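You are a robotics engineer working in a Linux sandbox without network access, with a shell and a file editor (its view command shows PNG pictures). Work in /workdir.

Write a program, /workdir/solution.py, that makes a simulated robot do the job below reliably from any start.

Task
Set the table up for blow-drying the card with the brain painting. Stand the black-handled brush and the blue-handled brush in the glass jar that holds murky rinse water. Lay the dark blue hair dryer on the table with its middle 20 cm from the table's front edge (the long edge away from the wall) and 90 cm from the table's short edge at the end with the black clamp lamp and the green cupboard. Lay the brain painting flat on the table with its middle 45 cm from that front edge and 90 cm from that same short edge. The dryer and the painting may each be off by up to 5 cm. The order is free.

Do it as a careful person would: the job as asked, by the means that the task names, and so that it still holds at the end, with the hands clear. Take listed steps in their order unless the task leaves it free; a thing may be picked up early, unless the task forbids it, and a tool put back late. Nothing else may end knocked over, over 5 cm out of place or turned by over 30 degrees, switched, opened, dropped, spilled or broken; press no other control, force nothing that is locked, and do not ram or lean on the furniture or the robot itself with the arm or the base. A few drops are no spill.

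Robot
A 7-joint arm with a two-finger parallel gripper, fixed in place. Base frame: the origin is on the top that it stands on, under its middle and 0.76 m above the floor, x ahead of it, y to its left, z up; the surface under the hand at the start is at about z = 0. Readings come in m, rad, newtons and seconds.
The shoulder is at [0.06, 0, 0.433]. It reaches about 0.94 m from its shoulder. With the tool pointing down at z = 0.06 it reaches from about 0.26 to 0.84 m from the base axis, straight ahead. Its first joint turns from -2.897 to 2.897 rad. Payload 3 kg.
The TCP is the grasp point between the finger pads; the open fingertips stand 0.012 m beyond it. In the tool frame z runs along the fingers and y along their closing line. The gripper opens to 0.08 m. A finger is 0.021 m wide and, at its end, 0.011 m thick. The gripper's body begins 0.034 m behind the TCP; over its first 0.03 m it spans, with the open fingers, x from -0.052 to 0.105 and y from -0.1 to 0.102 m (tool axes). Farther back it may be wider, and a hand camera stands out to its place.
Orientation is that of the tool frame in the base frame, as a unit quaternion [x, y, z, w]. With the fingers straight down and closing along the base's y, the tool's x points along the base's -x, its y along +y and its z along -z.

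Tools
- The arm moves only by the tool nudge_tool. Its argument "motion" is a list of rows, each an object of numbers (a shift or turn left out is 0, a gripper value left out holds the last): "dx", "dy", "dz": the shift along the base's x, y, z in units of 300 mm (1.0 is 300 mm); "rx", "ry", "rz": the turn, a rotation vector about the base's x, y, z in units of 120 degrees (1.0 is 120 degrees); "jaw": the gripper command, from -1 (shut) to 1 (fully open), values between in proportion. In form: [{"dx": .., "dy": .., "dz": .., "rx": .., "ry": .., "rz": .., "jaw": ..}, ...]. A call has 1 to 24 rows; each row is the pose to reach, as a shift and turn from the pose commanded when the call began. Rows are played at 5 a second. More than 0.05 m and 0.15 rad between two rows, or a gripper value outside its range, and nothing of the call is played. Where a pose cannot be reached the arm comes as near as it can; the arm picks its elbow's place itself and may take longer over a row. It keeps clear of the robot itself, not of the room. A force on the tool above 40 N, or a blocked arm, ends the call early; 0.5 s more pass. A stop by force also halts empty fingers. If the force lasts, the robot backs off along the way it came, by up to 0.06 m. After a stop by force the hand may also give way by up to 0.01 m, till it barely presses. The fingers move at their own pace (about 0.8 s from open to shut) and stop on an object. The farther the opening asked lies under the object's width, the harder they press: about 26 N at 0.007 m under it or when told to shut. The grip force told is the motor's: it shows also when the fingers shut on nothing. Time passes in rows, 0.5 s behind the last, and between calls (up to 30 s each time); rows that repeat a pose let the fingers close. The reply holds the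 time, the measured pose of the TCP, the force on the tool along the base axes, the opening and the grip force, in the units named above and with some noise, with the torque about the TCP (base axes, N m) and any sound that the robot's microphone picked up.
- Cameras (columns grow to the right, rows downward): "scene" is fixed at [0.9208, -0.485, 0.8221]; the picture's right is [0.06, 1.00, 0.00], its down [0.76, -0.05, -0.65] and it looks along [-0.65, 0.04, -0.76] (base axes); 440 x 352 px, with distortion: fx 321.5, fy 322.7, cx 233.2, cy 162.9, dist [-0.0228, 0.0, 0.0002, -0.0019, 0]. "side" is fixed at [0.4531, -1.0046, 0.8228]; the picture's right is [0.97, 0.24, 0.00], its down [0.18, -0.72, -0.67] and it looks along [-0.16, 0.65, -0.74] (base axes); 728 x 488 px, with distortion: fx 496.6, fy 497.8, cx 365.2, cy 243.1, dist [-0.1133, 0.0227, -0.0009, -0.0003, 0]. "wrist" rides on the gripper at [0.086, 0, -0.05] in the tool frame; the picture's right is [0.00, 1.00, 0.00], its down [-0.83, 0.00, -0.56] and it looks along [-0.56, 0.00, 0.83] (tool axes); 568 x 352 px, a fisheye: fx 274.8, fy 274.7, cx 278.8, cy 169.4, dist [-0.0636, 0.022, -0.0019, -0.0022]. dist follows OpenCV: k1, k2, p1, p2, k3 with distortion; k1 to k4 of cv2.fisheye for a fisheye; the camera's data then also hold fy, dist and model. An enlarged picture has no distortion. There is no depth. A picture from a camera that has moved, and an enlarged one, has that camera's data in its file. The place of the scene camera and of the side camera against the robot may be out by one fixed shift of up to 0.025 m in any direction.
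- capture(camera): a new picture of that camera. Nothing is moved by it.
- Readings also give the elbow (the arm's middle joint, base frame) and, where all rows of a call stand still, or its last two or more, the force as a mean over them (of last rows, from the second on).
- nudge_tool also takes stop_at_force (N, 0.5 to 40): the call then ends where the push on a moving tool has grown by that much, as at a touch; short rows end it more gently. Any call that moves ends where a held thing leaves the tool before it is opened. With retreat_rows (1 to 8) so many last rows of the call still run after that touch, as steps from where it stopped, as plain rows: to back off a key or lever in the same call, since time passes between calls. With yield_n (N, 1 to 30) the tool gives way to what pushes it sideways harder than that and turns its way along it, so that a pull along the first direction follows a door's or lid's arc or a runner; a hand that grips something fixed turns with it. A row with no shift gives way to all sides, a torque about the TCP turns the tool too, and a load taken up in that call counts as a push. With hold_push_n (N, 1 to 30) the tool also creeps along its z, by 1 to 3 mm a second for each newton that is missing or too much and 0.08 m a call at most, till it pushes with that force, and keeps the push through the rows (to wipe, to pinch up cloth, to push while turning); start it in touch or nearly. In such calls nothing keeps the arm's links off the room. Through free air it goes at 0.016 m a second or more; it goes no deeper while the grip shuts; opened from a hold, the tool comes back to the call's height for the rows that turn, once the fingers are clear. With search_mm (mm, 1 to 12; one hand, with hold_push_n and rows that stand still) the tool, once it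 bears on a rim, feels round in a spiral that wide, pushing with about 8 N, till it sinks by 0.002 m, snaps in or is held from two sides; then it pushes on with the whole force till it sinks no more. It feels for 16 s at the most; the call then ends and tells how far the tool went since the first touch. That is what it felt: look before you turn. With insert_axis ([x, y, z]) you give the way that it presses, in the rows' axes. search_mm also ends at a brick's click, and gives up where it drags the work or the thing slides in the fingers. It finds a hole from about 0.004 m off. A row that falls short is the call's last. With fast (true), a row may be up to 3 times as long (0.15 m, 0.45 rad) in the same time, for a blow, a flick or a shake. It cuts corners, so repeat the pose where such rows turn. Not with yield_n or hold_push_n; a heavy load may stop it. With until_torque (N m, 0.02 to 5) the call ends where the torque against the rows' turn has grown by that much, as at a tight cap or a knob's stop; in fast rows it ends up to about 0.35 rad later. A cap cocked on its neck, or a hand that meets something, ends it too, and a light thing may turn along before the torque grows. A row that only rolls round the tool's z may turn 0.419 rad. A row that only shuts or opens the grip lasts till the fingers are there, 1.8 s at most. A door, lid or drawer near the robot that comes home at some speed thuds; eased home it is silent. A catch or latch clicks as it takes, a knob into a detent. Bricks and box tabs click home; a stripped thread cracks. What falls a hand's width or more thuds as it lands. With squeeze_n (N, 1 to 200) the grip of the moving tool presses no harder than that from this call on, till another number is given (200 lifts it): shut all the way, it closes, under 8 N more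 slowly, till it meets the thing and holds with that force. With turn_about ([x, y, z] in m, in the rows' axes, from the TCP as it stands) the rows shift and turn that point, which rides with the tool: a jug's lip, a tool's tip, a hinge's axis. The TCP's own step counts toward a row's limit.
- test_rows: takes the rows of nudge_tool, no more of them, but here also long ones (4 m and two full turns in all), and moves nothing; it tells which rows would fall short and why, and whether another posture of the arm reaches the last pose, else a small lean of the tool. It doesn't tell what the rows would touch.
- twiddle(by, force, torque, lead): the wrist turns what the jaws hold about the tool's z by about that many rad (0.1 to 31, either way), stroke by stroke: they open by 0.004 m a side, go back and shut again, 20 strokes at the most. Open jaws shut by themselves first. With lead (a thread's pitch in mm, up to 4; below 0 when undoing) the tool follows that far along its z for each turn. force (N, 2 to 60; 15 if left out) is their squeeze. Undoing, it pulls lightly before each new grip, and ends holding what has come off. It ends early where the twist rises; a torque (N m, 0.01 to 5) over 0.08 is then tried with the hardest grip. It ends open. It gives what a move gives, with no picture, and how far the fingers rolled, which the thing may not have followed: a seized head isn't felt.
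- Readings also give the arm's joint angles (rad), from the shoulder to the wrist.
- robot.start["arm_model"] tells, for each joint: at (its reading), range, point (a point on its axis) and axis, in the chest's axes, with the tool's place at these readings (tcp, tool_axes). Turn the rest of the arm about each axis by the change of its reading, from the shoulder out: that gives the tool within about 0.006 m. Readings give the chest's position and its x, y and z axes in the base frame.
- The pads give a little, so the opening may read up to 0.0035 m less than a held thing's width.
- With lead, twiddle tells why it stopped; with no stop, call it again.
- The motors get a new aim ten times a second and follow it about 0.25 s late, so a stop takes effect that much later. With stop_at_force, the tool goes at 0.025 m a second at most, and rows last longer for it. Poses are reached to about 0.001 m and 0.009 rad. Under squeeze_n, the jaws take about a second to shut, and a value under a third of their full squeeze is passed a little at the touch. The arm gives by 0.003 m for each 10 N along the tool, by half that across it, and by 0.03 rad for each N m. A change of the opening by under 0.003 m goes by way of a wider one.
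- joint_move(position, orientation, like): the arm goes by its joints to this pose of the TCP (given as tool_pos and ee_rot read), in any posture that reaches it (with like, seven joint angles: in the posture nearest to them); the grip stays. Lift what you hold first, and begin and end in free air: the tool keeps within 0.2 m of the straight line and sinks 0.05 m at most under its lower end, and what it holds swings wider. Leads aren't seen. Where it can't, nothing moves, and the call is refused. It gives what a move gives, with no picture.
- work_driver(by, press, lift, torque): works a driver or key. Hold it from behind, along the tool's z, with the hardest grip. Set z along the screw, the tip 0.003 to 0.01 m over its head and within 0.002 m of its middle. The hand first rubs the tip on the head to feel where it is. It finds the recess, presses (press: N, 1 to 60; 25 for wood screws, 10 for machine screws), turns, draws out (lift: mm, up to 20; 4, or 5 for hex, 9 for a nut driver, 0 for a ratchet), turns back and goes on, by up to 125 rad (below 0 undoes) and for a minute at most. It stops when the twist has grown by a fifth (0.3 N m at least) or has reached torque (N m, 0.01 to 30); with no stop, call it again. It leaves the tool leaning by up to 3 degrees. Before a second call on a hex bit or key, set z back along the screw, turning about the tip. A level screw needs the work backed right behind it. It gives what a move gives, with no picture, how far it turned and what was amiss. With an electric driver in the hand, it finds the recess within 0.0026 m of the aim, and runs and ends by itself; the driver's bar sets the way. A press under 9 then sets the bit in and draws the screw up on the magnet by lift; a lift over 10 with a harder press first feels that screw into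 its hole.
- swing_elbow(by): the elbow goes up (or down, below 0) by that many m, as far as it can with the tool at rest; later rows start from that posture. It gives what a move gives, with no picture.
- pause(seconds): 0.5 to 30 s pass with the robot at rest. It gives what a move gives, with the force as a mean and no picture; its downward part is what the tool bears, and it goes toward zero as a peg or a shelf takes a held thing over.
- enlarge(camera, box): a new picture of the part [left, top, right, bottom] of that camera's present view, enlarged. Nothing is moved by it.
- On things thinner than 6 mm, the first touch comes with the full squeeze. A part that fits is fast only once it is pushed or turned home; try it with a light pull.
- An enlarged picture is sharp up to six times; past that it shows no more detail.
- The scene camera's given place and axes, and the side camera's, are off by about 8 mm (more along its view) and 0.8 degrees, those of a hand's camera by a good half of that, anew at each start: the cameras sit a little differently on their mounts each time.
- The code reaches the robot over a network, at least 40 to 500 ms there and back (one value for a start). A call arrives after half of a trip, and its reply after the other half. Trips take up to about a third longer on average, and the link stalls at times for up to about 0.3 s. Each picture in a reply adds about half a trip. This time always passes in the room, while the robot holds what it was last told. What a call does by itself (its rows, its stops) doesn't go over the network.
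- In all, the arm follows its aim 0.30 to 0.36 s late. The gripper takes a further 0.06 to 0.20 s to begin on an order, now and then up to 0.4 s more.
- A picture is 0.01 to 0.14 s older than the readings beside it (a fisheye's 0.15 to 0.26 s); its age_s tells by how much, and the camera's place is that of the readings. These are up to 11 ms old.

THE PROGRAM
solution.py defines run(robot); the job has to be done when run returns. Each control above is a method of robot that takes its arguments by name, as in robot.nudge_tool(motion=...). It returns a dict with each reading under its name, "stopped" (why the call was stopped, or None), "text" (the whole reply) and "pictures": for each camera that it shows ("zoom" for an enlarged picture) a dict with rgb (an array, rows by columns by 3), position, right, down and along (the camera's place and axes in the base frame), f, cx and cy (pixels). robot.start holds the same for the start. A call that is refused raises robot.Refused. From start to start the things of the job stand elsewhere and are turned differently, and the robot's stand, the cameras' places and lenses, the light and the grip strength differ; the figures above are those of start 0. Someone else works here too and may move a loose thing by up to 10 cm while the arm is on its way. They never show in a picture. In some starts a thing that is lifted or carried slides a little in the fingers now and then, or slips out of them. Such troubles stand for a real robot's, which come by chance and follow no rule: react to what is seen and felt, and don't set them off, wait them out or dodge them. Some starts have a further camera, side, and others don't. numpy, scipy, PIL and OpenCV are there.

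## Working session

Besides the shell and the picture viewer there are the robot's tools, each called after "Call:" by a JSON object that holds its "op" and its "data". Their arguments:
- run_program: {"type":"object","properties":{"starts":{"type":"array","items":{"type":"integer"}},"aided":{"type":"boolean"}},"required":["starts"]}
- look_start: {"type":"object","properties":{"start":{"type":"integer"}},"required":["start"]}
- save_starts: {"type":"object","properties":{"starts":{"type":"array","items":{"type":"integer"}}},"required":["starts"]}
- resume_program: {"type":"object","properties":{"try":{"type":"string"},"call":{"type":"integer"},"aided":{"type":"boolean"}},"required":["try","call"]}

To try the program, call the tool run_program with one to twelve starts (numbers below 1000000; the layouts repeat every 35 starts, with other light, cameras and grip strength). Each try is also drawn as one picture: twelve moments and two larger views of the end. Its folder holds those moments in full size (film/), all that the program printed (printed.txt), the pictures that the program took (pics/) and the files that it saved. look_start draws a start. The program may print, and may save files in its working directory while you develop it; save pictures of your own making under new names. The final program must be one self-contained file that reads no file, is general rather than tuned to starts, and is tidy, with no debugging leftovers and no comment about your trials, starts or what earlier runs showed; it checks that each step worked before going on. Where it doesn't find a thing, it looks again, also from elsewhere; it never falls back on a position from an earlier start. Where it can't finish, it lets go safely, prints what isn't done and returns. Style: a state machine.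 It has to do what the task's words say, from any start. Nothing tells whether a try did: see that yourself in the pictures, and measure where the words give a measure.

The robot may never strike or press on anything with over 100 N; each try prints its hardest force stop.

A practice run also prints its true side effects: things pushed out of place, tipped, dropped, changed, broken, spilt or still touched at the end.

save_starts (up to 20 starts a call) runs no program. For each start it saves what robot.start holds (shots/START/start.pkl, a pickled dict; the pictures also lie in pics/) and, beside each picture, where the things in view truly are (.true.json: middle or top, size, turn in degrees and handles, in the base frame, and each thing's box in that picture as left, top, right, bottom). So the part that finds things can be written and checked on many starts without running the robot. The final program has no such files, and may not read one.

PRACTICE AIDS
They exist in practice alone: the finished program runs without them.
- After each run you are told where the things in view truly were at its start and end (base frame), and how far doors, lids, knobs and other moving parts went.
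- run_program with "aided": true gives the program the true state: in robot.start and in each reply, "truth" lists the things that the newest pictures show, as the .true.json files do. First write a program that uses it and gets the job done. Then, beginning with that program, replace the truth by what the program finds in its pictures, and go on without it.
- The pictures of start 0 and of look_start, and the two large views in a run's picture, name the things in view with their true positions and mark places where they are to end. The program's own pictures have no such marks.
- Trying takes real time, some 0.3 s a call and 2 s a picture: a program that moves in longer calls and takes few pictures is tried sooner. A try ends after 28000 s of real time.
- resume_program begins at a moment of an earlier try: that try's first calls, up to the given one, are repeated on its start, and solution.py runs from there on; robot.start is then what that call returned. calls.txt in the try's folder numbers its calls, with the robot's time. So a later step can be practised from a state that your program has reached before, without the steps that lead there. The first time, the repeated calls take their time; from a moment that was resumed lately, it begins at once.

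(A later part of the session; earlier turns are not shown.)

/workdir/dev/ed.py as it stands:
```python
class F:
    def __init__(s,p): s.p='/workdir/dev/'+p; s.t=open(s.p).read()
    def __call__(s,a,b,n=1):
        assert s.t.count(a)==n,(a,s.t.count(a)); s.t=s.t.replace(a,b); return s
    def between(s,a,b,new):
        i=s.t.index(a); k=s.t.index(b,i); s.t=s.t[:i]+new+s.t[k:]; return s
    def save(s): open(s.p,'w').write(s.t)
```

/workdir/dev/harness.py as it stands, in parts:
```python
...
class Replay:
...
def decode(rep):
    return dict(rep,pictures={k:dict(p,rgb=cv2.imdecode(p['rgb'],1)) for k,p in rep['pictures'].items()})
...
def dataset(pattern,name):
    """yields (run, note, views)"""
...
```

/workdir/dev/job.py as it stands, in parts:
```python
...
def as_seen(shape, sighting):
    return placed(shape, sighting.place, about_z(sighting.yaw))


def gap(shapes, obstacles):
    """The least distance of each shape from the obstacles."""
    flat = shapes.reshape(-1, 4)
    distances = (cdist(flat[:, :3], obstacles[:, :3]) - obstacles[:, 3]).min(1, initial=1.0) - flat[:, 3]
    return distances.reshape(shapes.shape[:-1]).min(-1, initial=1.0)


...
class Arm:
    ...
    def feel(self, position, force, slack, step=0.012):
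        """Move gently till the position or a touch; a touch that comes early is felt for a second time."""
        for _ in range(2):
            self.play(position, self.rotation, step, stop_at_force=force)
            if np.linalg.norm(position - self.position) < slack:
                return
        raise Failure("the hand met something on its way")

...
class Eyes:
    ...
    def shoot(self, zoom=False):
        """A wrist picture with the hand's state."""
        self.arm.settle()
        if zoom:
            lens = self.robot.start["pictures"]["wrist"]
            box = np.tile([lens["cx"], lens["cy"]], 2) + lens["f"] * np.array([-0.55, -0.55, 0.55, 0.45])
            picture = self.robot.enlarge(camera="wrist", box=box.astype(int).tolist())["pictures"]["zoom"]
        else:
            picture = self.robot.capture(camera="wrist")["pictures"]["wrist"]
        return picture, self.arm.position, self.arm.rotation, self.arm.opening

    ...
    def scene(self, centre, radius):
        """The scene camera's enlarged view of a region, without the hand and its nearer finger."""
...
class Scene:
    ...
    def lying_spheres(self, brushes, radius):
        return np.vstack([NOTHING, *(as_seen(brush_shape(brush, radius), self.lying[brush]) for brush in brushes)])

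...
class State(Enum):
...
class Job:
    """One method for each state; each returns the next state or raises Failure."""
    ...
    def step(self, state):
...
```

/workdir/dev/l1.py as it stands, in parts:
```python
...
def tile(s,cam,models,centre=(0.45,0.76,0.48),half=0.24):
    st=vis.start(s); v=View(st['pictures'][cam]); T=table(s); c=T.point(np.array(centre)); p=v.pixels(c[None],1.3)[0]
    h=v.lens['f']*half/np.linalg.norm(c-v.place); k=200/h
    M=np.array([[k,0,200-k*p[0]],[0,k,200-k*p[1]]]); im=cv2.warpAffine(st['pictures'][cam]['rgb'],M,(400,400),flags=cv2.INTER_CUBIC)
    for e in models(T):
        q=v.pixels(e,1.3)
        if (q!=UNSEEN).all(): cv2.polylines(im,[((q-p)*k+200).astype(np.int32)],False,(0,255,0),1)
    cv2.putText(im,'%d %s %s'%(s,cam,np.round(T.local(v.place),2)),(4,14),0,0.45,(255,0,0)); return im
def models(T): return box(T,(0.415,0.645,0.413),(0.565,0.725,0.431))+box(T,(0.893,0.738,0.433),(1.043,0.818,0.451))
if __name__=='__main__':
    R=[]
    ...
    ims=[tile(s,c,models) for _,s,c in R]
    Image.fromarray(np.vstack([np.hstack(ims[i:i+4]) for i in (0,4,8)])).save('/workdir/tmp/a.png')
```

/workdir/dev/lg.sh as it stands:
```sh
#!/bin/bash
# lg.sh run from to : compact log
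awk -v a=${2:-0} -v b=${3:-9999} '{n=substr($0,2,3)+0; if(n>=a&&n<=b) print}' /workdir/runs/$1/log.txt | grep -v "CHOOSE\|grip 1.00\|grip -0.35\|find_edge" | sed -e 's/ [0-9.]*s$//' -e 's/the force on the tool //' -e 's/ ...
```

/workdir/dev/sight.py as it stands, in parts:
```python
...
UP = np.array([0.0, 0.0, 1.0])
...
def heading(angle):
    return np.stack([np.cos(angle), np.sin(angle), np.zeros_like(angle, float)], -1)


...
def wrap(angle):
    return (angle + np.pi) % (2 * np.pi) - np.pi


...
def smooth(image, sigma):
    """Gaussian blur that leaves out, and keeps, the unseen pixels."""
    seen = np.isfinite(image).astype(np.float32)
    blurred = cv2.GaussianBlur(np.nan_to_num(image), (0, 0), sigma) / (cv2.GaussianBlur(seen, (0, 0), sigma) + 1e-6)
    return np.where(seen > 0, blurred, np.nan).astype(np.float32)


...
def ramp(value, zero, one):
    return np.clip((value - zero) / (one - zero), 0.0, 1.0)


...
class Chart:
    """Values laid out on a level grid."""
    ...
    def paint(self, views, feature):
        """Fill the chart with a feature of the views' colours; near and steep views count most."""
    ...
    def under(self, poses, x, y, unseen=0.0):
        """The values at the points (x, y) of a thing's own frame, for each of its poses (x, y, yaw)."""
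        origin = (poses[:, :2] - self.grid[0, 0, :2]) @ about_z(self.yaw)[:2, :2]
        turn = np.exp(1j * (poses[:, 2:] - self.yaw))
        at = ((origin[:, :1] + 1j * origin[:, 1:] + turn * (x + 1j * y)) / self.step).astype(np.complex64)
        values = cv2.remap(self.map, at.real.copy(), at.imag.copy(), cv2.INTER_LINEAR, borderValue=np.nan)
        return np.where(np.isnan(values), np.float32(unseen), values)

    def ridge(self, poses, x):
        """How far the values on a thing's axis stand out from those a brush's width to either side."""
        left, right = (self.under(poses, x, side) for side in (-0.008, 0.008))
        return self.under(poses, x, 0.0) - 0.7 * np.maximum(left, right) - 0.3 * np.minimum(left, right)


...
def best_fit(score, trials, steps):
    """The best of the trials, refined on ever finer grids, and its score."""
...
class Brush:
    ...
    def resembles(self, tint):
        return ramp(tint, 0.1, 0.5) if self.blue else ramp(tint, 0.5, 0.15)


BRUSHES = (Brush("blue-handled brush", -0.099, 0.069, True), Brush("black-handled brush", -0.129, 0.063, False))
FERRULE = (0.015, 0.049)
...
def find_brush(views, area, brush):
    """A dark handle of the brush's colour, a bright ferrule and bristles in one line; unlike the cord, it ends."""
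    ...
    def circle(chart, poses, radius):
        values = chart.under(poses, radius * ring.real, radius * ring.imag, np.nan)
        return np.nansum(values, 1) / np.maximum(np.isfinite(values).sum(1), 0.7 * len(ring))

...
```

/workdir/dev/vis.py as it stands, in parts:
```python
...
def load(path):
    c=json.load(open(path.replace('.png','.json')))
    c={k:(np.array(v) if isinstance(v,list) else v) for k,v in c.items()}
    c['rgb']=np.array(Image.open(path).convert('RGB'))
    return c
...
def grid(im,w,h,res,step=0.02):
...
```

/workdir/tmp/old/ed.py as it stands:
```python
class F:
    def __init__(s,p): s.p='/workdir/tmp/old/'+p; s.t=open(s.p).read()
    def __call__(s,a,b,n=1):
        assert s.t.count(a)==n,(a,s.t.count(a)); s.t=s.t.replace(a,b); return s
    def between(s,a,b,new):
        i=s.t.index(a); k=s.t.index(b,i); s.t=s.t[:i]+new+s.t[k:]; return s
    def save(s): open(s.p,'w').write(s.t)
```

Call:
{"op": "run_program", "data": {"starts": [409,406,411,399,388], "aided": true}}

```text
start 409: the program ran to its end; ended at 489 s after 264 calls; force stops 0; side effects: none; picture: runs/042_start409/film.png
truly, at the start (base frame, m): flat brush middle [0.348, -0.506, 0.004], turned -127.0 degrees; rinse water jar middle [0.194, -0.472, 0.053], turned 67.0 degrees; round brush middle [0.351, -0.631, 0.004], turned 58.0 degrees; hair dryer middle [0.622, -0.512, 0.046], turned -138.0 degrees; work table front strip top [0.265, -0.654, 0.0], turned -45.0 degrees; brain painting middle [0.553, -0.32, 0.001]; paint-stained table middle top [0.439, -0.368, 0.0], turned -45.0 degrees; black lamp head middle [0.442, -0.039, 0.422], turned to -0.0 degrees (shut -25.0, open 40.0); bottle cap middle [0.675, 0.039, 0.099], turned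 -30.0 degrees; bottle cap middle [0.728, -0.014, 0.099], turned -30.0 degrees; bottle cap middle [0.781, -0.067, 0.099], turned -44.0 degrees; white lamp head middle [0.846, -0.311, 0.442], turned to -0.0 degrees (shut -25.0, open 40.0); teal paint bottle middle [0.675, 0.039, 0.052], turned -30.0 degrees; cobalt blue paint pan middle [0.54, -0.102, 0.008], turned -43.0 degrees; magenta paint pan middle [0.558, -0.118, 0.008], turned -43.0 degrees; pen middle [0.478, 0.16, 0.075], turned 74.0 degrees
truly, at the end (base frame, m): flat brush middle [0.207, -0.483, 0.087], turned 153.0 degrees; rinse water jar middle [0.194, -0.472, 0.053], turned 67.0 degrees; round brush middle [0.194, -0.461, 0.076], turned -60.0 degrees; hair dryer middle [0.388, -0.681, 0.046], turned -26.0 degrees; work table front strip top [0.265, -0.654, 0.0], turned -45.0 degrees; brain painting middle [0.564, -0.497, 0.001]; paint-stained table middle top [0.439, -0.368, 0.0], turned -45.0 degrees; cool shot button middle [0.422, -0.683, 0.031], slid to -0.0 (shut 0.0, open 0.004); dryer speed switch middle [0.431, -0.717, 0.045], slid to -0.0 (shut 0.0, open 0.016); dryer heat switch middle [0.426, -0.736, 0.041], slid to 0.016 (shut 0.0, open 0.016); dryer filter lid middle [0.52, -0.666, 0.047], turned to -0.0 degrees (shut 0.0, open 110.0)
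truly, parts that move: black lamp head turns from -25 (shut) to 40 (open) degrees: -0 at the start, -0 to -0 on the way, -0 at the end; white lamp head turns from -25 (shut) to 40 (open) degrees: -0 at the start, -0 to -0 on the way, -0 at the end; dryer heat switch slides from 0 (shut) to 16 (open) mm: 16 at the start, 16 to 16 on the way, 16 at the end; dryer speed switch slides from 0 (shut) to 16 (open) mm: -0 at the start, -0 to -0 on the way, -0 at the end; dryer filter lid turns from 0 (shut) to 110 (open) degrees: -0 at the start, -0 to -0 on the way, -0 at the end; cool shot button slides from 0 (shut) to 4 (open) mm: -0 at the start, -0 to -0 on the way, -0 at the end
Done.

start 406: the program ran to its end; ended at 828 s after 568 calls; force stops 0; side effects: none; picture: runs/042_start406/film.png
truly, at the start (base frame, m): flat brush middle [0.39, 0.209, 0.004], turned -145.0 degrees; rinse water jar middle [0.412, -0.058, 0.053], turned -83.0 degrees; round brush middle [0.564, 0.055, 0.004], turned 82.0 degrees; hair dryer middle [0.223, 0.288, 0.046], turned 38.0 degrees; work table front strip top [0.513, 0.124, 0.0], turned 45.0 degrees; brain painting middle [0.178, 0.412, 0.001]; paint-stained table middle top [0.226, 0.297, 0.0], turned 45.0 degrees
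truly, at the end (base frame, m): flat brush middle [0.396, -0.038, 0.096], turned -24.0 degrees; rinse water jar middle [0.412, -0.058, 0.053], turned -83.0 degrees; round brush middle [0.395, -0.048, 0.083], turned -38.0 degrees; hair dryer middle [0.534, 0.244, 0.046], turned 83.0 degrees; work table front strip top [0.513, 0.124, 0.0], turned 45.0 degrees; brain painting middle [0.35, 0.426, 0.001]; paint-stained table middle top [0.226, 0.297, 0.0], turned 45.0 degrees; cool shot button middle [0.525, 0.277, 0.031], slid to -0.0 (shut 0.0, open 0.004); dryer speed switch middle [0.554, 0.297, 0.045], slid to -0.0 (shut 0.0, open 0.016)
truly, parts that move: dryer filter lid turns from 0 (shut) to 110 (open) degrees: -0 at the start, -0 to -0 on the way, -0 at the end; dryer speed switch slides from 0 (shut) to 16 (open) mm: -0 at the start, -0 to -0 on the way, -0 at the end; dryer heat switch slides from 0 (shut) to 16 (open) mm: 16 at the start, 16 to 16 on the way, 16 at the end; cool shot button slides from 0 (shut) to 4 (open) mm: -0 at the start, -0 to -0 on the way, -0 at the end; white lamp head turns from -25 (shut) to 40 (open) degrees: -0 at the start, -0 to -0 on the way, -0 at the end; black lamp head turns from -25 (shut) to 40 (open) degrees: -0 at the start, -0 to -0 on the way, -0 at the end
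GRASP_BRUSH: the hand met something on its way
GRASP_BRUSH: the hand met something on its way
GRASP_BRUSH: the hand met something on its way
GRASP_BRUSH: the hand met something on its way
GRASP_BRUSH: the hand met something on its way
Done.

start 411: the program ran to its end; ended at 490 s after 253 calls; force stops 0; side effects: none; picture: runs/042_start411/film.png
truly, at the start (base frame, m): flat brush middle [0.296, 0.206, 0.004], turned 158.0 degrees; rinse water jar middle [0.33, -0.015, 0.053], turned 71.0 degrees; round brush middle [0.569, 0.124, 0.004], turned -98.0 degrees; hair dryer middle [0.624, 0.433, 0.046], turned 79.0 degrees; work table front strip top [0.513, 0.124, 0.0], turned 45.0 degrees; brain painting middle [0.179, 0.412, 0.001]; paint-stained table middle top [0.226, 0.297, 0.0], turned 45.0 degrees; black lamp head middle [-0.102, 0.301, 0.422], turned to -0.0 degrees (shut -25.0, open 40.0)
truly, at the end (base frame, m): flat brush middle [0.312, -0.013, 0.087], turned 22.0 degrees; rinse water jar middle [0.33, -0.015, 0.053], turned 71.0 degrees; round brush middle [0.312, -0.023, 0.083], turned 18.0 degrees; hair dryer middle [0.53, 0.252, 0.046], turned 113.0 degrees; work table front strip top [0.513, 0.124, 0.0], turned 45.0 degrees; brain painting middle [0.352, 0.423, 0.001]; paint-stained table middle top [0.226, 0.297, 0.0], turned 45.0 degrees; cool shot button middle [0.506, 0.276, 0.031], slid to -0.0 (shut 0.0, open 0.004); dryer speed switch middle [0.52, 0.307, 0.045], slid to -0.0 (shut 0.0, open 0.016); dryer filter lid middle [0.42, 0.327, 0.047], turned to -0.0 degrees (shut 0.0, open 110.0)
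truly, parts that move: black lamp head turns from -25 (shut) to 40 (open) degrees: -0 at the start, -0 to -0 on the way, -0 at the end; cool shot button slides from 0 (shut) to 4 (open) mm: -0 at the start, -0 to -0 on the way, -0 at the end; dryer speed switch slides from 0 (shut) to 16 (open) mm: -0 at the start, -0 to -0 on the way, -0 at the end; dryer heat switch slides from 0 (shut) to 16 (open) mm: 16 at the start, 16 to 16 on the way, 16 at the end; dryer filter lid turns from 0 (shut) to 110 (open) degrees: -0 at the start, -0 to -0 on the way, -0 at the end; white lamp head turns from -25 (shut) to 40 (open) degrees: -0 at the start, -0 to -0 on the way, -0 at the end
Done.

start 399: the program ran to its end; ended at 619 s after 387 calls; force stops 0; side effects: none; picture: runs/042_start399/film.png
truly, at the start (base frame, m): flat brush middle [0.333, -0.412, 0.004], turned -26.0 degrees; rinse water jar middle [0.176, -0.474, 0.053], turned 6.0 degrees; round brush middle [0.217, -0.643, 0.004], turned 75.0 degrees; hair dryer middle [0.595, -0.534, 0.046], turned 129.0 degrees; work table front strip top [0.265, -0.654, 0.0], turned -45.0 degrees; brain painting middle [0.553, -0.32, 0.001]; paint-stained table middle top [0.439, -0.368, 0.0], turned -45.0 degrees
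truly, at the end (base frame, m): flat brush middle [0.183, -0.458, 0.087], turned -137.0 degrees; rinse water jar middle [0.176, -0.474, 0.053], turned 6.0 degrees; round brush middle [0.19, -0.462, 0.082], turned -136.0 degrees; hair dryer middle [0.399, -0.674, 0.046], turned 70.0 degrees; work table front strip top [0.265, -0.654, 0.0], turned -45.0 degrees; brain painting middle [0.569, -0.491, 0.001]; paint-stained table middle top [0.439, -0.368, 0.0], turned -45.0 degrees; dryer filter lid middle [0.372, -0.544, 0.047], turned to -0.0 degrees (shut 0.0, open 110.0); cool shot button middle [0.398, -0.64, 0.031], slid to -0.0 (shut 0.0, open 0.004); dryer speed switch middle [0.43, -0.627, 0.045], slid to -0.0 (shut 0.0, open 0.016); dryer heat switch middle [0.45, -0.63, 0.041], slid to 0.016 (shut 0.0, open 0.016)
truly, parts that move: dryer filter lid turns from 0 (shut) to 110 (open) degrees: -0 at the start, -0 to -0 on the way, -0 at the end; dryer speed switch slides from 0 (shut) to 16 (open) mm: -0 at the start, -0 to -0 on the way, -0 at the end; cool shot button slides from 0 (shut) to 4 (open) mm: -0 at the start, -0 to -0 on the way, -0 at the end; dryer heat switch slides from 0 (shut) to 16 (open) mm: 16 at the start, 16 to 16 on the way, 16 at the end; black lamp head turns from -25 (shut) to 40 (open) degrees: -0 at the start, -0 to -0 on the way, -0 at the end; white lamp head turns from -25 (shut) to 40 (open) degrees: -0 at the start, -0 to -0 on the way, -0 at the end
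GRASP_BRUSH: a thing is no longer where it was seen
GRASP_BRUSH: a thing is no longer where it was seen
Done.

start 388: the program ran to its end; ended at 703 s after 372 calls; force stops 0; side effects: none; picture: runs/042_start388/film.png
truly, at the start (base frame, m): flat brush middle [0.343, -0.337, 0.004], turned 119.0 degrees; rinse water jar middle [0.027, -0.511, 0.053], turned -161.0 degrees; round brush middle [0.248, -0.673, 0.004], turned 106.0 degrees; hair dryer middle [0.553, -0.605, 0.046], turned -130.0 degrees; work table front strip top [0.265, -0.654, 0.0], turned -45.0 degrees; brain painting middle [0.553, -0.32, 0.001]; paint-stained table middle top [0.439, -0.368, 0.0], turned -45.0 degrees
truly, at the end (base frame, m): flat brush middle [0.038, -0.498, 0.086], turned -133.0 degrees; rinse water jar middle [0.027, -0.511, 0.053], turned -161.0 degrees; round brush middle [0.041, -0.509, 0.077], turned -125.0 degrees; hair dryer middle [0.375, -0.679, 0.046], turned 8.0 degrees; work table front strip top [0.265, -0.654, 0.0], turned -45.0 degrees; brain painting middle [0.565, -0.5, 0.001]; paint-stained table middle top [0.439, -0.368, 0.0], turned -45.0 degrees
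truly, parts that move: dryer heat switch slides from 0 (shut) to 16 (open) mm: 16 at the start, 16 to 16 on the way, 16 at the end; dryer speed switch slides from 0 (shut) to 16 (open) mm: -0 at the start, -0 to -0 on the way, -0 at the end; dryer filter lid turns from 0 (shut) to 110 (open) degrees: -0 at the start, -0 to -0 on the way, -0 at the end; cool shot button slides from 0 (shut) to 4 (open) mm: -0 at the start, -0 to -0 on the way, -0 at the end; white lamp head turns from -25 (shut) to 40 (open) degrees: -0 at the start, -0 to -0 on the way, -0 at the end; black lamp head turns from -25 (shut) to 40 (open) degrees: -0 at the start, -0 to -0 on the way, -0 at the end
Done.
```

```bash
cd /workdir; dev/lg.sh 042_start406 0 9999 | grep -n "GRASP\|stop\|PRINT\|FETCH\|brush" | head -90
```

```text
11:[ 62 70] brush blue- 5 0.98 err [0 0 1]
12:[ 62 70] brush black 5 0.81 err [ 1 2 -1]
13:[ 62 70] GRASP_BRUSH blue [0. 0.175 0. 0.045]
14:[ 65 80] brush blue- 1 0.97 err [-2 3 0]
15:[ 69 92] stop: row 10: changed by as much as [0.5559, 0.0183, 0.0137] [0.3, -0.1, 0.4]
25:[ 96 134] GRASP_BRUSH black [0. 0.175 0. 0.045]
26:[ 99 139] brush black 1 0.62 err [1 1 0]
27:[103 150] stop: row 5: changed by as much as [0.435, 0.2404, 0.0178] [-0.4, 0.3, 1.2]
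28:[104 151] stop: row 3: changed by as much as [0.4349, 0.2405, 0.0178] [0.0, 0.3, 0.6]
29:[104 151] PRINT GRASP_BRUSH: the hand met something on its way
38:[148 206] brush black 5 0.79 err [-2 2 -1]
39:[148 206] GRASP_BRUSH black [0. 0.175 0. 0.045]
40:[151 214] brush black 1 0.59 err [1 1 0]
41:[155 226] stop: row 6: changed by as much as [0.4342, 0.2411, 0.0181] [0.5, -0.3, 1.6]
42:[156 227] stop: row 4: changed by as much as [0.4343, 0.2409, 0.0181] [-0.4, -1.6, 1.3]
43:[156 227] PRINT GRASP_BRUSH: the hand met something on its way
52:[202 286] brush black 5 0.83 err [-1 2 -1]
53:[202 286] GRASP_BRUSH black [1. 0.175 0. 0.045]
54:[206 295] brush black 1 0.92 err [ 1 4 -1]
55:[210 306] stop: row 5: changed by as much as [0.4347, 0.2432, 0.0183] [-0.3, 0.7, 1.3]
56:[211 308] stop: row 3: changed by as much as [0.4347, 0.2431, 0.0183] [0.4, 0.4, 1.6]
57:[211 308] PRINT GRASP_BRUSH: the hand met something on its way
66:[253 357] brush black 5 0.81 err [ 0 2 -1]
67:[253 357] GRASP_BRUSH black [1. 0.175 0. 0.045]
68:[258 367] brush black 1 0.94 err [-1 2 -1]
69:[262 379] stop: row 4: changed by as much as [0.4334, 0.2416, 0.0187] [-0.5, -0.4, 0.2]
70:[263 380] stop: row 3: changed by as much as [0.4338, 0.2416, 0.0186] [-0.7, -0.6, 0.1]
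71:[263 380] PRINT GRASP_BRUSH: the hand met something on its way
80:[304 429] brush black 5 0.76 err [ 1 2 -1]
81:[304 429] GRASP_BRUSH black [0. 0.175 0. 0.045]
82:[308 437] brush black 1 0.69 err [-3 -2 0]
83:[312 448] stop: row 3: changed by as much as [0.4291, 0.2384, 0.0194] [0.2, -0.1, 1.5]
84:[313 450] stop: row 3: changed by as much as [0.4293, 0.2381, 0.0193] [0.0, -0.3, 0.4]
85:[313 450] PRINT GRASP_BRUSH: the hand met something on its way
94:[357 504] brush black 5 0.78 err [-1 2 -1]
95:[357 504] FETCH_BRUSH black [0. 1. 0. 0. 0.]
96:[361 516] brush black 1 0.89 err [ 0 3 -1]
99:[368 532] stop: row 3: changed by as much as [0.3613, 0.1943, 0.012] [-1.5, 0.5, 0.8]
101:[371 537] stop: row 4: changed by as much as [0.3613, 0.1938, 0.012] [0.4, -0.6, 1.2]
110:[421 599] brush black 5 0.74 err [1 3 1]
111:[421 599] GRASP_BRUSH black [1. 0.175 0. 0.056]
112:[424 606] brush black 1 0.92 err [1 3 1]
113:[428 618] stop: row 7: changed by as much as [0.4263, 0.1884, 0.0137] [0.4, -0.5, 0.9]
124:[456 665] GRASP_DRYER [12 27]
128:[468 695] stop: row 7: changed by as much as [0.4581, 0.2244, 0.048] [1.0, -0.1, -2.7]
139:[518 763] stop: row 8: changed by as much as [0.165, 0.409, 0.0132] [0.6, 0.4, 0.1]
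149:[568 828] PRINT Done.
```

```bash
cd /workdir; dev/lg.sh 042_start399 0 260 | grep "GRASP\|stop\|PRINT\|FETCH\|brush\|SURV" | head -60
```

```text
[ 26 36] SURVEY 
[ 72 99] brush blue- 5 0.96 err [-1 0 0]
[ 72 99] brush black 5 0.55 err [360 -39 -33]
[ 72 99] GRASP_BRUSH blue [1. 0.175 0. 0.045]
[ 75 110] brush blue- 1 1.00 err [ 1 -3 0]
[ 79 122] stop: row 8: changed by as much as [0.2077, -0.6859, 0.0137] [-0.2, -0.6, 1.0]
[111 176] GRASP_BRUSH black [ 0. 0.314 -0.262 0.056]
[115 183] brush black 1 0.16 NONE 
[120 189] brush black 2 0.20 NONE 
[120 189] PRINT GRASP_BRUSH: a thing is no longer where it was seen
[122 193] SURVEY 
[167 255] brush black 5 0.55 err [360 -38 -33]
[167 255] GRASP_BRUSH black [ 1. 0.175 -0.262 0.056]
[171 265] brush black 1 0.25 NONE 
[175 269] brush black 2 0.27 NONE 
[175 269] PRINT GRASP_BRUSH: a thing is no longer where it was seen
[177 273] SURVEY 
[234 356] brush black 7 0.43 err [ 6 -4 -1]
[234 356] GRASP_BRUSH black [1. 0. 0. 0.056]
[237 364] brush black 1 0.84 err [-3 1 1]
[241 377] stop: row 8: changed by as much as [0.2942, -0.3936, 0.0119] [-0.5, 0.0, 0.2]
```

```bash
cd /workdir/dev; cat > v1.py <<'E'
import sys,pickle,harness
from job import *
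from PIL import Image
run=sys.argv[1]; d=pickle.load(open(f'../runs/{run}/rec.pkl','rb')); ims=[]
for c in map(int,sys.argv[2:]):
    p=list(harness.decode(d['calls'][c-1]['rep'])['pictures'].values())[0]['rgb']; k=480/p.shape[0]
    im=cv2.resize(p,None,fx=k,fy=k,interpolation=cv2.INTER_CUBIC); cv2.putText(im,str(c),(4,18),0,0.6,(255,0,0)); ims.append(im)
rows=[np.hstack(ims[i:i+2]) for i in range(0,len(ims),2)]; W=max(r.shape[1] for r in rows)
Image.fromarray(np.vstack([np.pad(r,((0,0),(0,W-r.shape[1]),(0,0))) for r in rows])).save('/workdir/tmp/a.png')
E
python3 v1.py 042_start406 99 206 361 424
```

```text
(no output)
```

View /workdir/tmp/a.png

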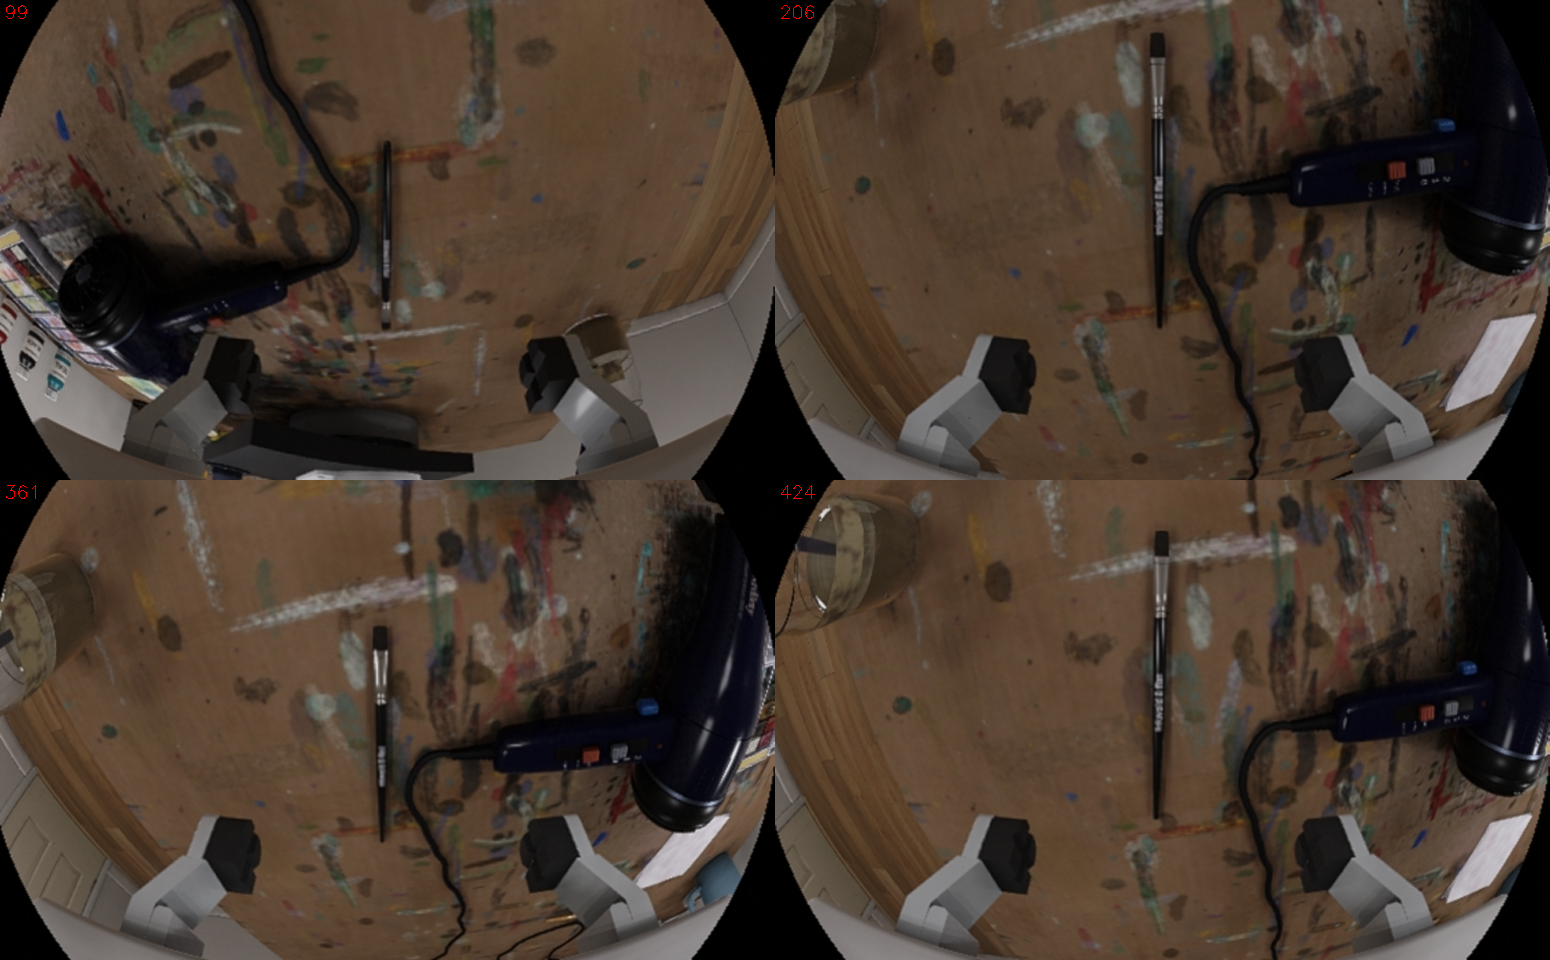

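```bash
cd /workdir/dev; cat > c9.py <<'E'
import sys,pickle,harness
from job import *
import job as J
from PIL import Image
def replay(run,upto):
    """job state after the calls up to `upto`, at a CHOOSE"""
    R=harness.Replay(f'../runs/{run}/rec.pkl'); j=Job(R); st=State.FIND_TABLE
    while not(st is State.CHOOSE and R.i>=upto): st=j.step(st)
    return j,R
def draw(j,centre,half=0.25,extra=()):
    ch=Chart((centre,0.0,half,half),0.004,0.001); views=j.last_close
    rgb=np.stack([Chart((centre,0.0,half,half),0.004,0.001).paint(views,lambda c:c[...,k]).map for k in range(3)],-1)
    im=np.nan_to_num(rgb*1.4).clip(0,255).astype('u1').copy()
    px=lambda p:tuple(int(v) for v in np.round((p[:2]-ch.grid[0,0,:2])/0.001))
    for p in j.scene.cord: cv2.circle(im,px(p),1,(255,0,0),-1)
    for b in j.scene.lying:
        s=j.scene.lying_spheres([b],0); cv2.line(im,px(s[0]),px(s[-1]),(0,255,0),1)
    return im[::-1]
fc=J.find_cord
def hooked(views,area): Job.last_close=views; return fc(views,area)
J.find_cord=hooked
if __name__=='__main__':
    ims=[]
    for a in sys.argv[1:]:
        run,n,x,y=a.split(','); j,R=replay(run,int(n)); ims.append(draw(j,np.array([float(x),float(y),0])))
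        for b in j.scene.lying: print(a,b.name,gap(j.scene.lying_spheres([b],0),j.scene.cord),j.scene.lying[b])
    Image.fromarray(np.hstack(ims)).save('/workdir/tmp/a.png')
E
python3 c9.py 042_start406,60,0.4,0.22 042_start406,140,0.4,0.22 042_start399,60,0.45,-0.42
```

```text
042_start406,60,0.4,0.22 blue-handled brush 0.19220099047750128 Sighting(place=array([0.56603057, 0.06977021, 0.        ]), yaw=np.float64(1.4471765716752367), score=np.float32(0.97578245), side=1)
042_start406,60,0.4,0.22 black-handled brush 0.017882797532530043 Sighting(place=array([0.36334184, 0.19234932, 0.        ]), yaw=np.float64(-2.543274122871834), score=np.float32(0.81265825), side=1)
GRASP_BRUSH: the hand met something on its way
042_start406,140,0.4,0.22 black-handled brush 0.016432664066184252 Sighting(place=array([0.36040661, 0.19265115, 0.        ]), yaw=np.float64(-2.5471741228718336), score=np.float32(0.7931319), side=1)
042_start399,60,0.45,-0.42 blue-handled brush 0.3322237008999593 Sighting(place=array([ 0.21965002, -0.62898767,  0.        ]), yaw=np.float64(1.3016370614359172), score=np.float32(0.95749134), side=1)
042_start399,60,0.45,-0.42 black-handled brush 0.012463091386140513 Sighting(place=array([ 0.71049748, -0.47941059,  0.        ]), yaw=np.float64(-1.0285975511965972), score=np.float32(0.55297154), side=1)
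```

View /workdir/tmp/a.png

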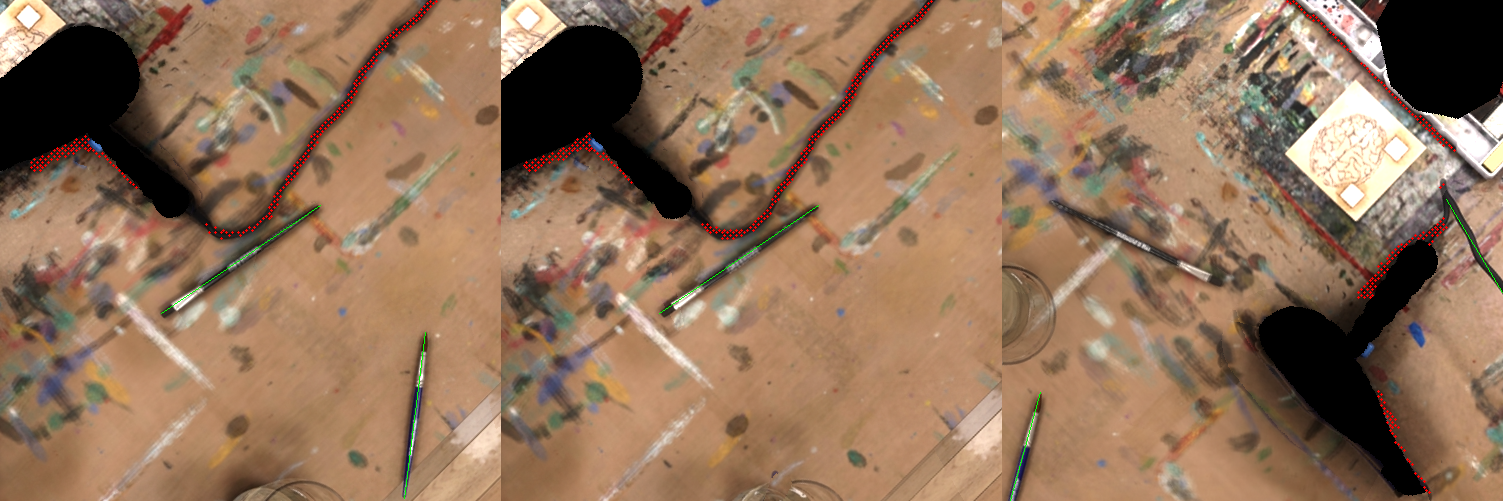

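```bash
cd /workdir/dev; python3 - <<'E'
from ed import F
F('job.py')('''        return gap(self.lying_spheres([brush], 0.016), self.cord) < 0
''','''        """Whether the cord lies at the brush, or where the fingers would come down beside it."""
        fingers = as_seen(np.array([[brush.butt + 0.045, 0.0, 0.004, 0.03]]), self.lying[brush])
        return gap(np.vstack([self.lying_spheres([brush], 0.016), fingers]), self.cord) < 0
''')('''        if self.position[2] > position[2] + 0.01:
            self.feel(position + 0.007 * UP, 4, 0.004)
''','''        if self.position[2] > position[2] + 0.015:
            self.feel(position + 0.012 * UP, 4, 0.004)
''').save()
E
cat > b9.py <<'E'
import sys,harness,pickle
from sight import *
from PIL import Image
names={'blue-handled brush':'round brush','black-handled brush':'flat brush'}
def parts(views,area,brush,pose):
    dark, blue, bright, hairy = (Chart(area, 0.004, 0.00125).paint(views, feature) for feature in (lacquer, navy, metal, hair))
    shaft = np.linspace(brush.butt + 0.008, FERRULE[0] - 0.003, 16); lettering = (shaft > -0.06) & (shaft < -0.01); arc = np.exp(1j * np.linspace(-1.1, 1.1, 9))
    poses=np.array([pose])
    handle = dark.ridge(poses, shaft)
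    handle[:, lettering] = np.maximum(handle[:, lettering], bright.ridge(poses, shaft[lettering]))
    whole = dark.under(poses, shaft[~lettering], 0.0).mean(1)
    ferrule = bright.ridge(poses, np.linspace(FERRULE[0] + 0.002, FERRULE[1] - 0.002, 6))
    bristles = hairy.under(poses, np.linspace(FERRULE[1] + 0.004, brush.tip - 0.006, 2), 0.0).mean(1)
    beyond = np.min([np.ptp(dark.under(poses, brush.butt - reach * arc.real, reach * arc.imag), 1) for reach in (0.01, 0.018, 0.026)], 0)
    colour = brush.resembles(blue.under(poses, shaft[2:], 0.0).mean(1))
    print(' handle',handle.round(1)[0],'whole',whole.round(2),'ferrule',ferrule.round(1)[0],'bristles',bristles.round(2),'beyond',beyond.round(2),'colour',colour.round(2))
    a=(np.array([*pose[:2],0])-0.03*heading(pose[2]),pose[2],0.14,0.025)
    rgb=np.stack([Chart(a,0.004,0.0004).paint(views,lambda c:c[...,k]).map for k in range(3)],-1)
    f=np.stack([Chart(a,0.004,0.0004).paint(views,ft).map for ft in (lacquer,metal,navy)],-1)*255
    return np.nan_to_num(np.hstack([rgb*1.5,f])).clip(0,255).astype('u1')
if __name__=='__main__':
  np.set_printoptions(linewidth=200,suppress=True); ims=[]
  for run,n,vs in harness.dataset(sys.argv[1],'find_brush'):
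    b=BRUSHES[1]
    if n['args'][0]!=b.name or n['call']>int(sys.argv[2]): continue
    t=n['truth'][names[b.name]]; y=np.radians(t['yaw']); p=np.array(t['centre'])-(b.tip+b.butt)/2*heading(y)
    r=find_brush(vs,n['area'],b); near=find_brush(vs,(p,0.0,0.16,0.16),b)
    print(n['call'],len(vs),r,near)
    if len(vs)>2 or near: ims.append(parts(vs,n['area'],b,[*near.place[:2],near.yaw] if near else [*p[:2],y]))
    if r and np.linalg.norm(r.place-p)>0.03: ims.append(parts(vs,n['area'],b,[*r.place[:2],r.yaw]))
  Image.fromarray(np.vstack(ims)).save('/workdir/tmp/a.png')
E
python3 b9.py 042_start399 240
```

```text
72 5 Sighting(place=array([ 0.71049748, -0.47941059,  0.        ]), yaw=np.float64(-1.0285975511965972), score=np.float32(0.55297154), side=1) Sighting(place=array([ 0.3629102 , -0.42521625,  0.        ]), yaw=np.float64(-0.44887902047863903), score=np.float32(0.55201876), side=1)
 handle [0.8 0.6 0.7 1.  1.  0.9 0.5 0.5 0.4 0.5 0.9 1.  0.8 0.9 0.8 0.8] whole [0.96] ferrule [0.7 1.  0.9 0.9 0.8 0.6] bristles [1.] beyond [0.42] colour [1.]
 handle [0.3 0.3 1.  1.  1.  1.  1.  1.  1.  1.  1.  0.8 0.7 1.  1.  0.8] whole [0.98] ferrule [0.4 0.  0.  0.1 0.9 1. ] bristles [1.] beyond [0.24] colour [1.]
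115 1 None None
120 2 None None
167 5 Sighting(place=array([ 0.70965277, -0.47855859,  0.        ]), yaw=np.float64(-1.0321975511965977), score=np.float32(0.55051804), side=1) Sighting(place=array([ 0.3619102 , -0.42595625,  0.        ]), yaw=np.float64(-0.4586921905584127), score=np.float32(0.4766738), side=1)
 handle [0.7 0.3 0.4 0.9 0.9 0.9 0.5 0.4 0.6 0.9 0.9 0.9 0.8 0.8 0.9 0.9] whole [0.89] ferrule [0.4 1.  0.8 0.7 0.7 0.6] bristles [1.] beyond [0.4] colour [1.]
 handle [0.3 0.3 1.  1.  1.  1.  0.9 1.  1.  1.  1.  0.9 0.6 1.  1.  1. ] whole [0.99] ferrule [0.4 0.1 0.  0.  0.8 1. ] bristles [1.] beyond [0.06] colour [1.]
171 1 None None
175 2 None None
234 7 Sighting(place=array([ 0.36843634, -0.43055468,  0.        ]), yaw=np.float64(-0.4713790204786399), score=np.float32(0.43436873), side=1) None
 handle [0.8 0.8 0.8 1.  0.7 0.9 0.8 0.6 0.6 0.8 0.9 1.  1.  1.  1.  0.7] whole [0.93] ferrule [0.6 0.9 0.9 0.9 0.8 0.8] bristles [1.] beyond [0.67] colour [1.]
237 1 Sighting(place=array([ 0.36043634, -0.42456468,  0.        ]), yaw=np.float64(-0.43387902047863847), score=np.float32(0.84122217), side=1) Sighting(place=array([ 0.3606502 , -0.42447625,  0.        ]), yaw=np.float64(-0.43027902047863975), score=np.float32(0.83563274), side=1)
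 handle [0.3 0.9 1.  1.  1.  1.  1.  0.8 0.7 0.5 0.8 1.  1.  1.  1.  1. ] whole [0.95] ferrule [0.8 0.8 0.9 1.  1.  1. ] bristles [1.] beyond [0.24] colour [1.]
```

View /workdir/tmp/a.png

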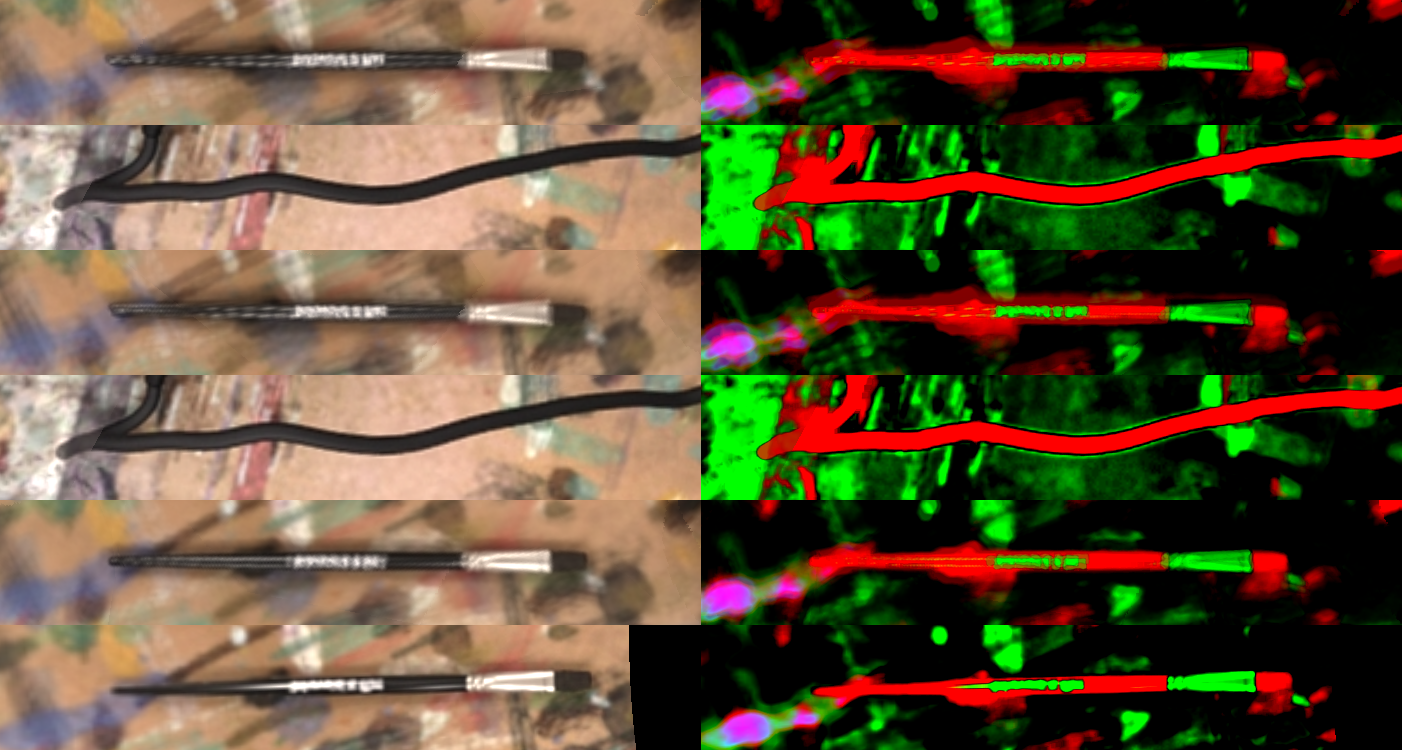

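```bash
cd /workdir/dev; ls ../runs/*/rec.pkl | wc -l; cat > b10.py <<'E'
import sys,harness,pickle,glob,sight
from sight import *
names={'blue-handled brush':'round brush','black-handled brush':'flat brush'}
def comps(C,brush,poses):
    dark, blue, bright, hairy = C
    shaft = np.linspace(brush.butt + 0.008, FERRULE[0] - 0.003, 16); lettering = (shaft > -0.06) & (shaft < -0.01); arc = np.exp(1j * np.linspace(-1.1, 1.1, 9))
    handle = dark.ridge(poses, shaft); let=bright.ridge(poses, shaft[lettering])
    handle[:, lettering] = np.maximum(handle[:, lettering], let)
    return dict(handle=handle,let=let,whole=dark.under(poses, shaft[~lettering], 0.0).mean(1),
      ferrule=bright.ridge(poses, np.linspace(FERRULE[0] + 0.002, FERRULE[1] - 0.002, 6)),
      bristles=hairy.under(poses, np.linspace(FERRULE[1] + 0.004, brush.tip - 0.006, 2), 0.0).mean(1),
      beyond=np.min([np.ptp(dark.under(poses, brush.butt - reach * arc.real, reach * arc.imag), 1) for reach in (0.01, 0.018, 0.026)], 0),
      colour=brush.resembles(blue.under(poses, shaft[2:], 0.0).mean(1)))
def variant(c,brush,fer,pen):
    f=c['ferrule']
    f={'mean':f.mean(1),'halves':np.minimum(f[:,:3].mean(1),f[:,3:].mean(1)),'low4':np.sort(f,1)[:,:4].mean(1),'low3':np.sort(f,1)[:,:3].mean(1)}[fer]
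    return c['colour']*c['whole']*c['handle'].mean(1).clip(0)**0.8*f.clip(0)**0.5*(0.5+0.5*c['bristles'])*(1-(0.2 if brush.blue else pen)*ramp(c['beyond'],0.25,0.6))
V=[('mean',0.6),('low4',0.6),('low4',0.4),('low3',0.4),('low4',0.2),('halves',0.4)]
if __name__=='__main__':
  out=[]
  runs=sorted(p.split('/')[-2] for p in glob.glob('../runs/*/rec.pkl'))[::-1][:int(sys.argv[2])][int(sys.argv[1])::2]
  for r in runs:
   try:
    for run,n,vs in harness.dataset(r,'find_brush'):
      b=[x for x in BRUSHES if x.name==n['args'][0]][0]; t=n['truth'].get(names[b.name])
      if not t or len(vs)<3 or n.get('held'): continue
      C=[Chart(n['area'], 0.004, 0.00125).paint(vs, f) for f in (lacquer, navy, metal, hair)]; dark=C[0]
      lines = (dark.map - smooth(dark.map, 5) > 0.2) & (dark.map > 0.6); seeds = dark.grid[::3, ::3, :2][lines[::3, ::3]]
      if not len(seeds): continue
      yaws=np.radians(np.arange(0,360,4)); P=np.column_stack([np.repeat(seeds, len(yaws), 0), np.tile(yaws, len(seeds))])
      s=np.concatenate([variant(comps(C,b,P[i:i+8000]),b,'mean',0.3) for i in range(0,len(P),8000)])
      mid=P[:,:2]+(b.tip+b.butt)/2*heading(P[:,2])[:,:2]; dist=np.linalg.norm(mid-t['centre'][:2],axis=1); dy=np.abs(wrap(P[:,2]-np.radians(t['yaw'])))
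      row=[]
      for m in ((dist<0.015)&(dy<0.15),(dist>0.04)|(dy>0.5)):
          Q=P[m][np.argsort(-s[m])[:150]]
          row.append([best_fit(lambda p:variant(comps(C,b,p),b,*v),Q,(0.002,0.002,0.03))[1] if len(Q) else 0 for v in V])
      out.append((run,n['call'],b.blue,t['centre'][2],row))
   except Exception as e: print(r,repr(e))
   pickle.dump(out,open(f'/workdir/tmp/b10_{sys.argv[1]}.pkl','wb'))
E
(OMP_NUM_THREADS=1 timeout 560 python3 b10.py 0 110 & OMP_NUM_THREADS=1 timeout 560 python3 b10.py 1 110; wait) 2>&1 | tail
```

```text
46
```

```bash
cd /workdir/dev; cat > b11.py <<'E'
import pickle,numpy as np
from b10 import V
o=sum((pickle.load(open(f'/workdir/tmp/b10_{i}.pkl','rb')) for i in (0,1)),[])
np.set_printoptions(precision=2,suppress=True,linewidth=200); print(len(o),V)
for blue in (True,False):
    r=[x for x in o if x[2]==blue]; S=np.array([x[4] for x in r]); ly=np.array([x[3]<0.012 for x in r])
    print('blue',blue,len(r),ly.sum())
    print(' true pct 0,2,10,50\n',np.percentile(S[ly,0],[0,2,10,50],axis=0)); print(' false pct 50,90,98,100\n',np.percentile(S[:,1],[50,90,98,100],axis=0))
    for x,s,l in zip(r,S,ly):
        if (l and (s[0]-np.maximum(s[1],0.35)).min()<0.12) or s[1].max()>0.42: print('  ',x[0],x[1],'%.3f'%x[3],s[0],s[1])
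E
python3 b11.py
```

```text
146 [('mean', 0.6), ('low4', 0.6), ('low4', 0.4), ('low3', 0.4), ('low4', 0.2), ('halves', 0.4)]
blue True 67 67
 true pct 0,2,10,50
 [[0.6  0.57 0.57 0.51 0.57 0.53]
 [0.7  0.58 0.58 0.57 0.58 0.58]
 [0.74 0.69 0.69 0.67 0.69 0.68]
 [0.92 0.9  0.9  0.89 0.9  0.9 ]]
 false pct 50,90,98,100
 [[0.23 0.19 0.19 0.17 0.19 0.18]
 [0.3  0.25 0.25 0.22 0.25 0.24]
 [0.37 0.31 0.31 0.27 0.31 0.28]
 [0.38 0.32 0.32 0.27 0.32 0.29]]
blue False 79 76
 true pct 0,2,10,50
 [[0.44 0.4  0.4  0.35 0.4  0.44]
 [0.49 0.42 0.47 0.45 0.49 0.47]
 [0.55 0.52 0.53 0.51 0.56 0.55]
 [0.72 0.68 0.68 0.67 0.69 0.68]]
 false pct 50,90,98,100
 [[0.23 0.19 0.2  0.19 0.22 0.21]
 [0.37 0.3  0.33 0.26 0.36 0.36]
 [0.57 0.4  0.4  0.37 0.41 0.4 ]
 [0.62 0.46 0.46 0.4  0.46 0.44]]
   042_start399 72 0.004 [0.53 0.5  0.55 0.54 0.61 0.57] [0.55 0.41 0.41 0.36 0.4  0.37]
   042_start399 167 0.004 [0.48 0.43 0.47 0.47 0.53 0.49] [0.55 0.4  0.4  0.35 0.4  0.36]
   042_start399 234 0.004 [0.44 0.41 0.46 0.46 0.59 0.48] [0.23 0.24 0.31 0.4  0.41 0.33]
   032_start72 62 0.004 [0.63 0.6  0.6  0.59 0.6  0.6 ] [0.44 0.24 0.35 0.23 0.4  0.43]
   017_start24 72 0.004 [0.59 0.47 0.47 0.44 0.47 0.44] [0.15 0.13 0.13 0.13 0.13 0.14]
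   016_start14 68 0.004 [0.55 0.51 0.55 0.52 0.59 0.58] [0.58 0.4  0.4  0.34 0.4  0.36]
   016_start14 120 0.004 [0.5  0.48 0.53 0.51 0.58 0.55] [0.62 0.46 0.46 0.39 0.46 0.44]
   011_start2 229 0.004 [0.5  0.4  0.4  0.35 0.4  0.46] [0.27 0.2  0.2  0.16 0.2  0.25]
```

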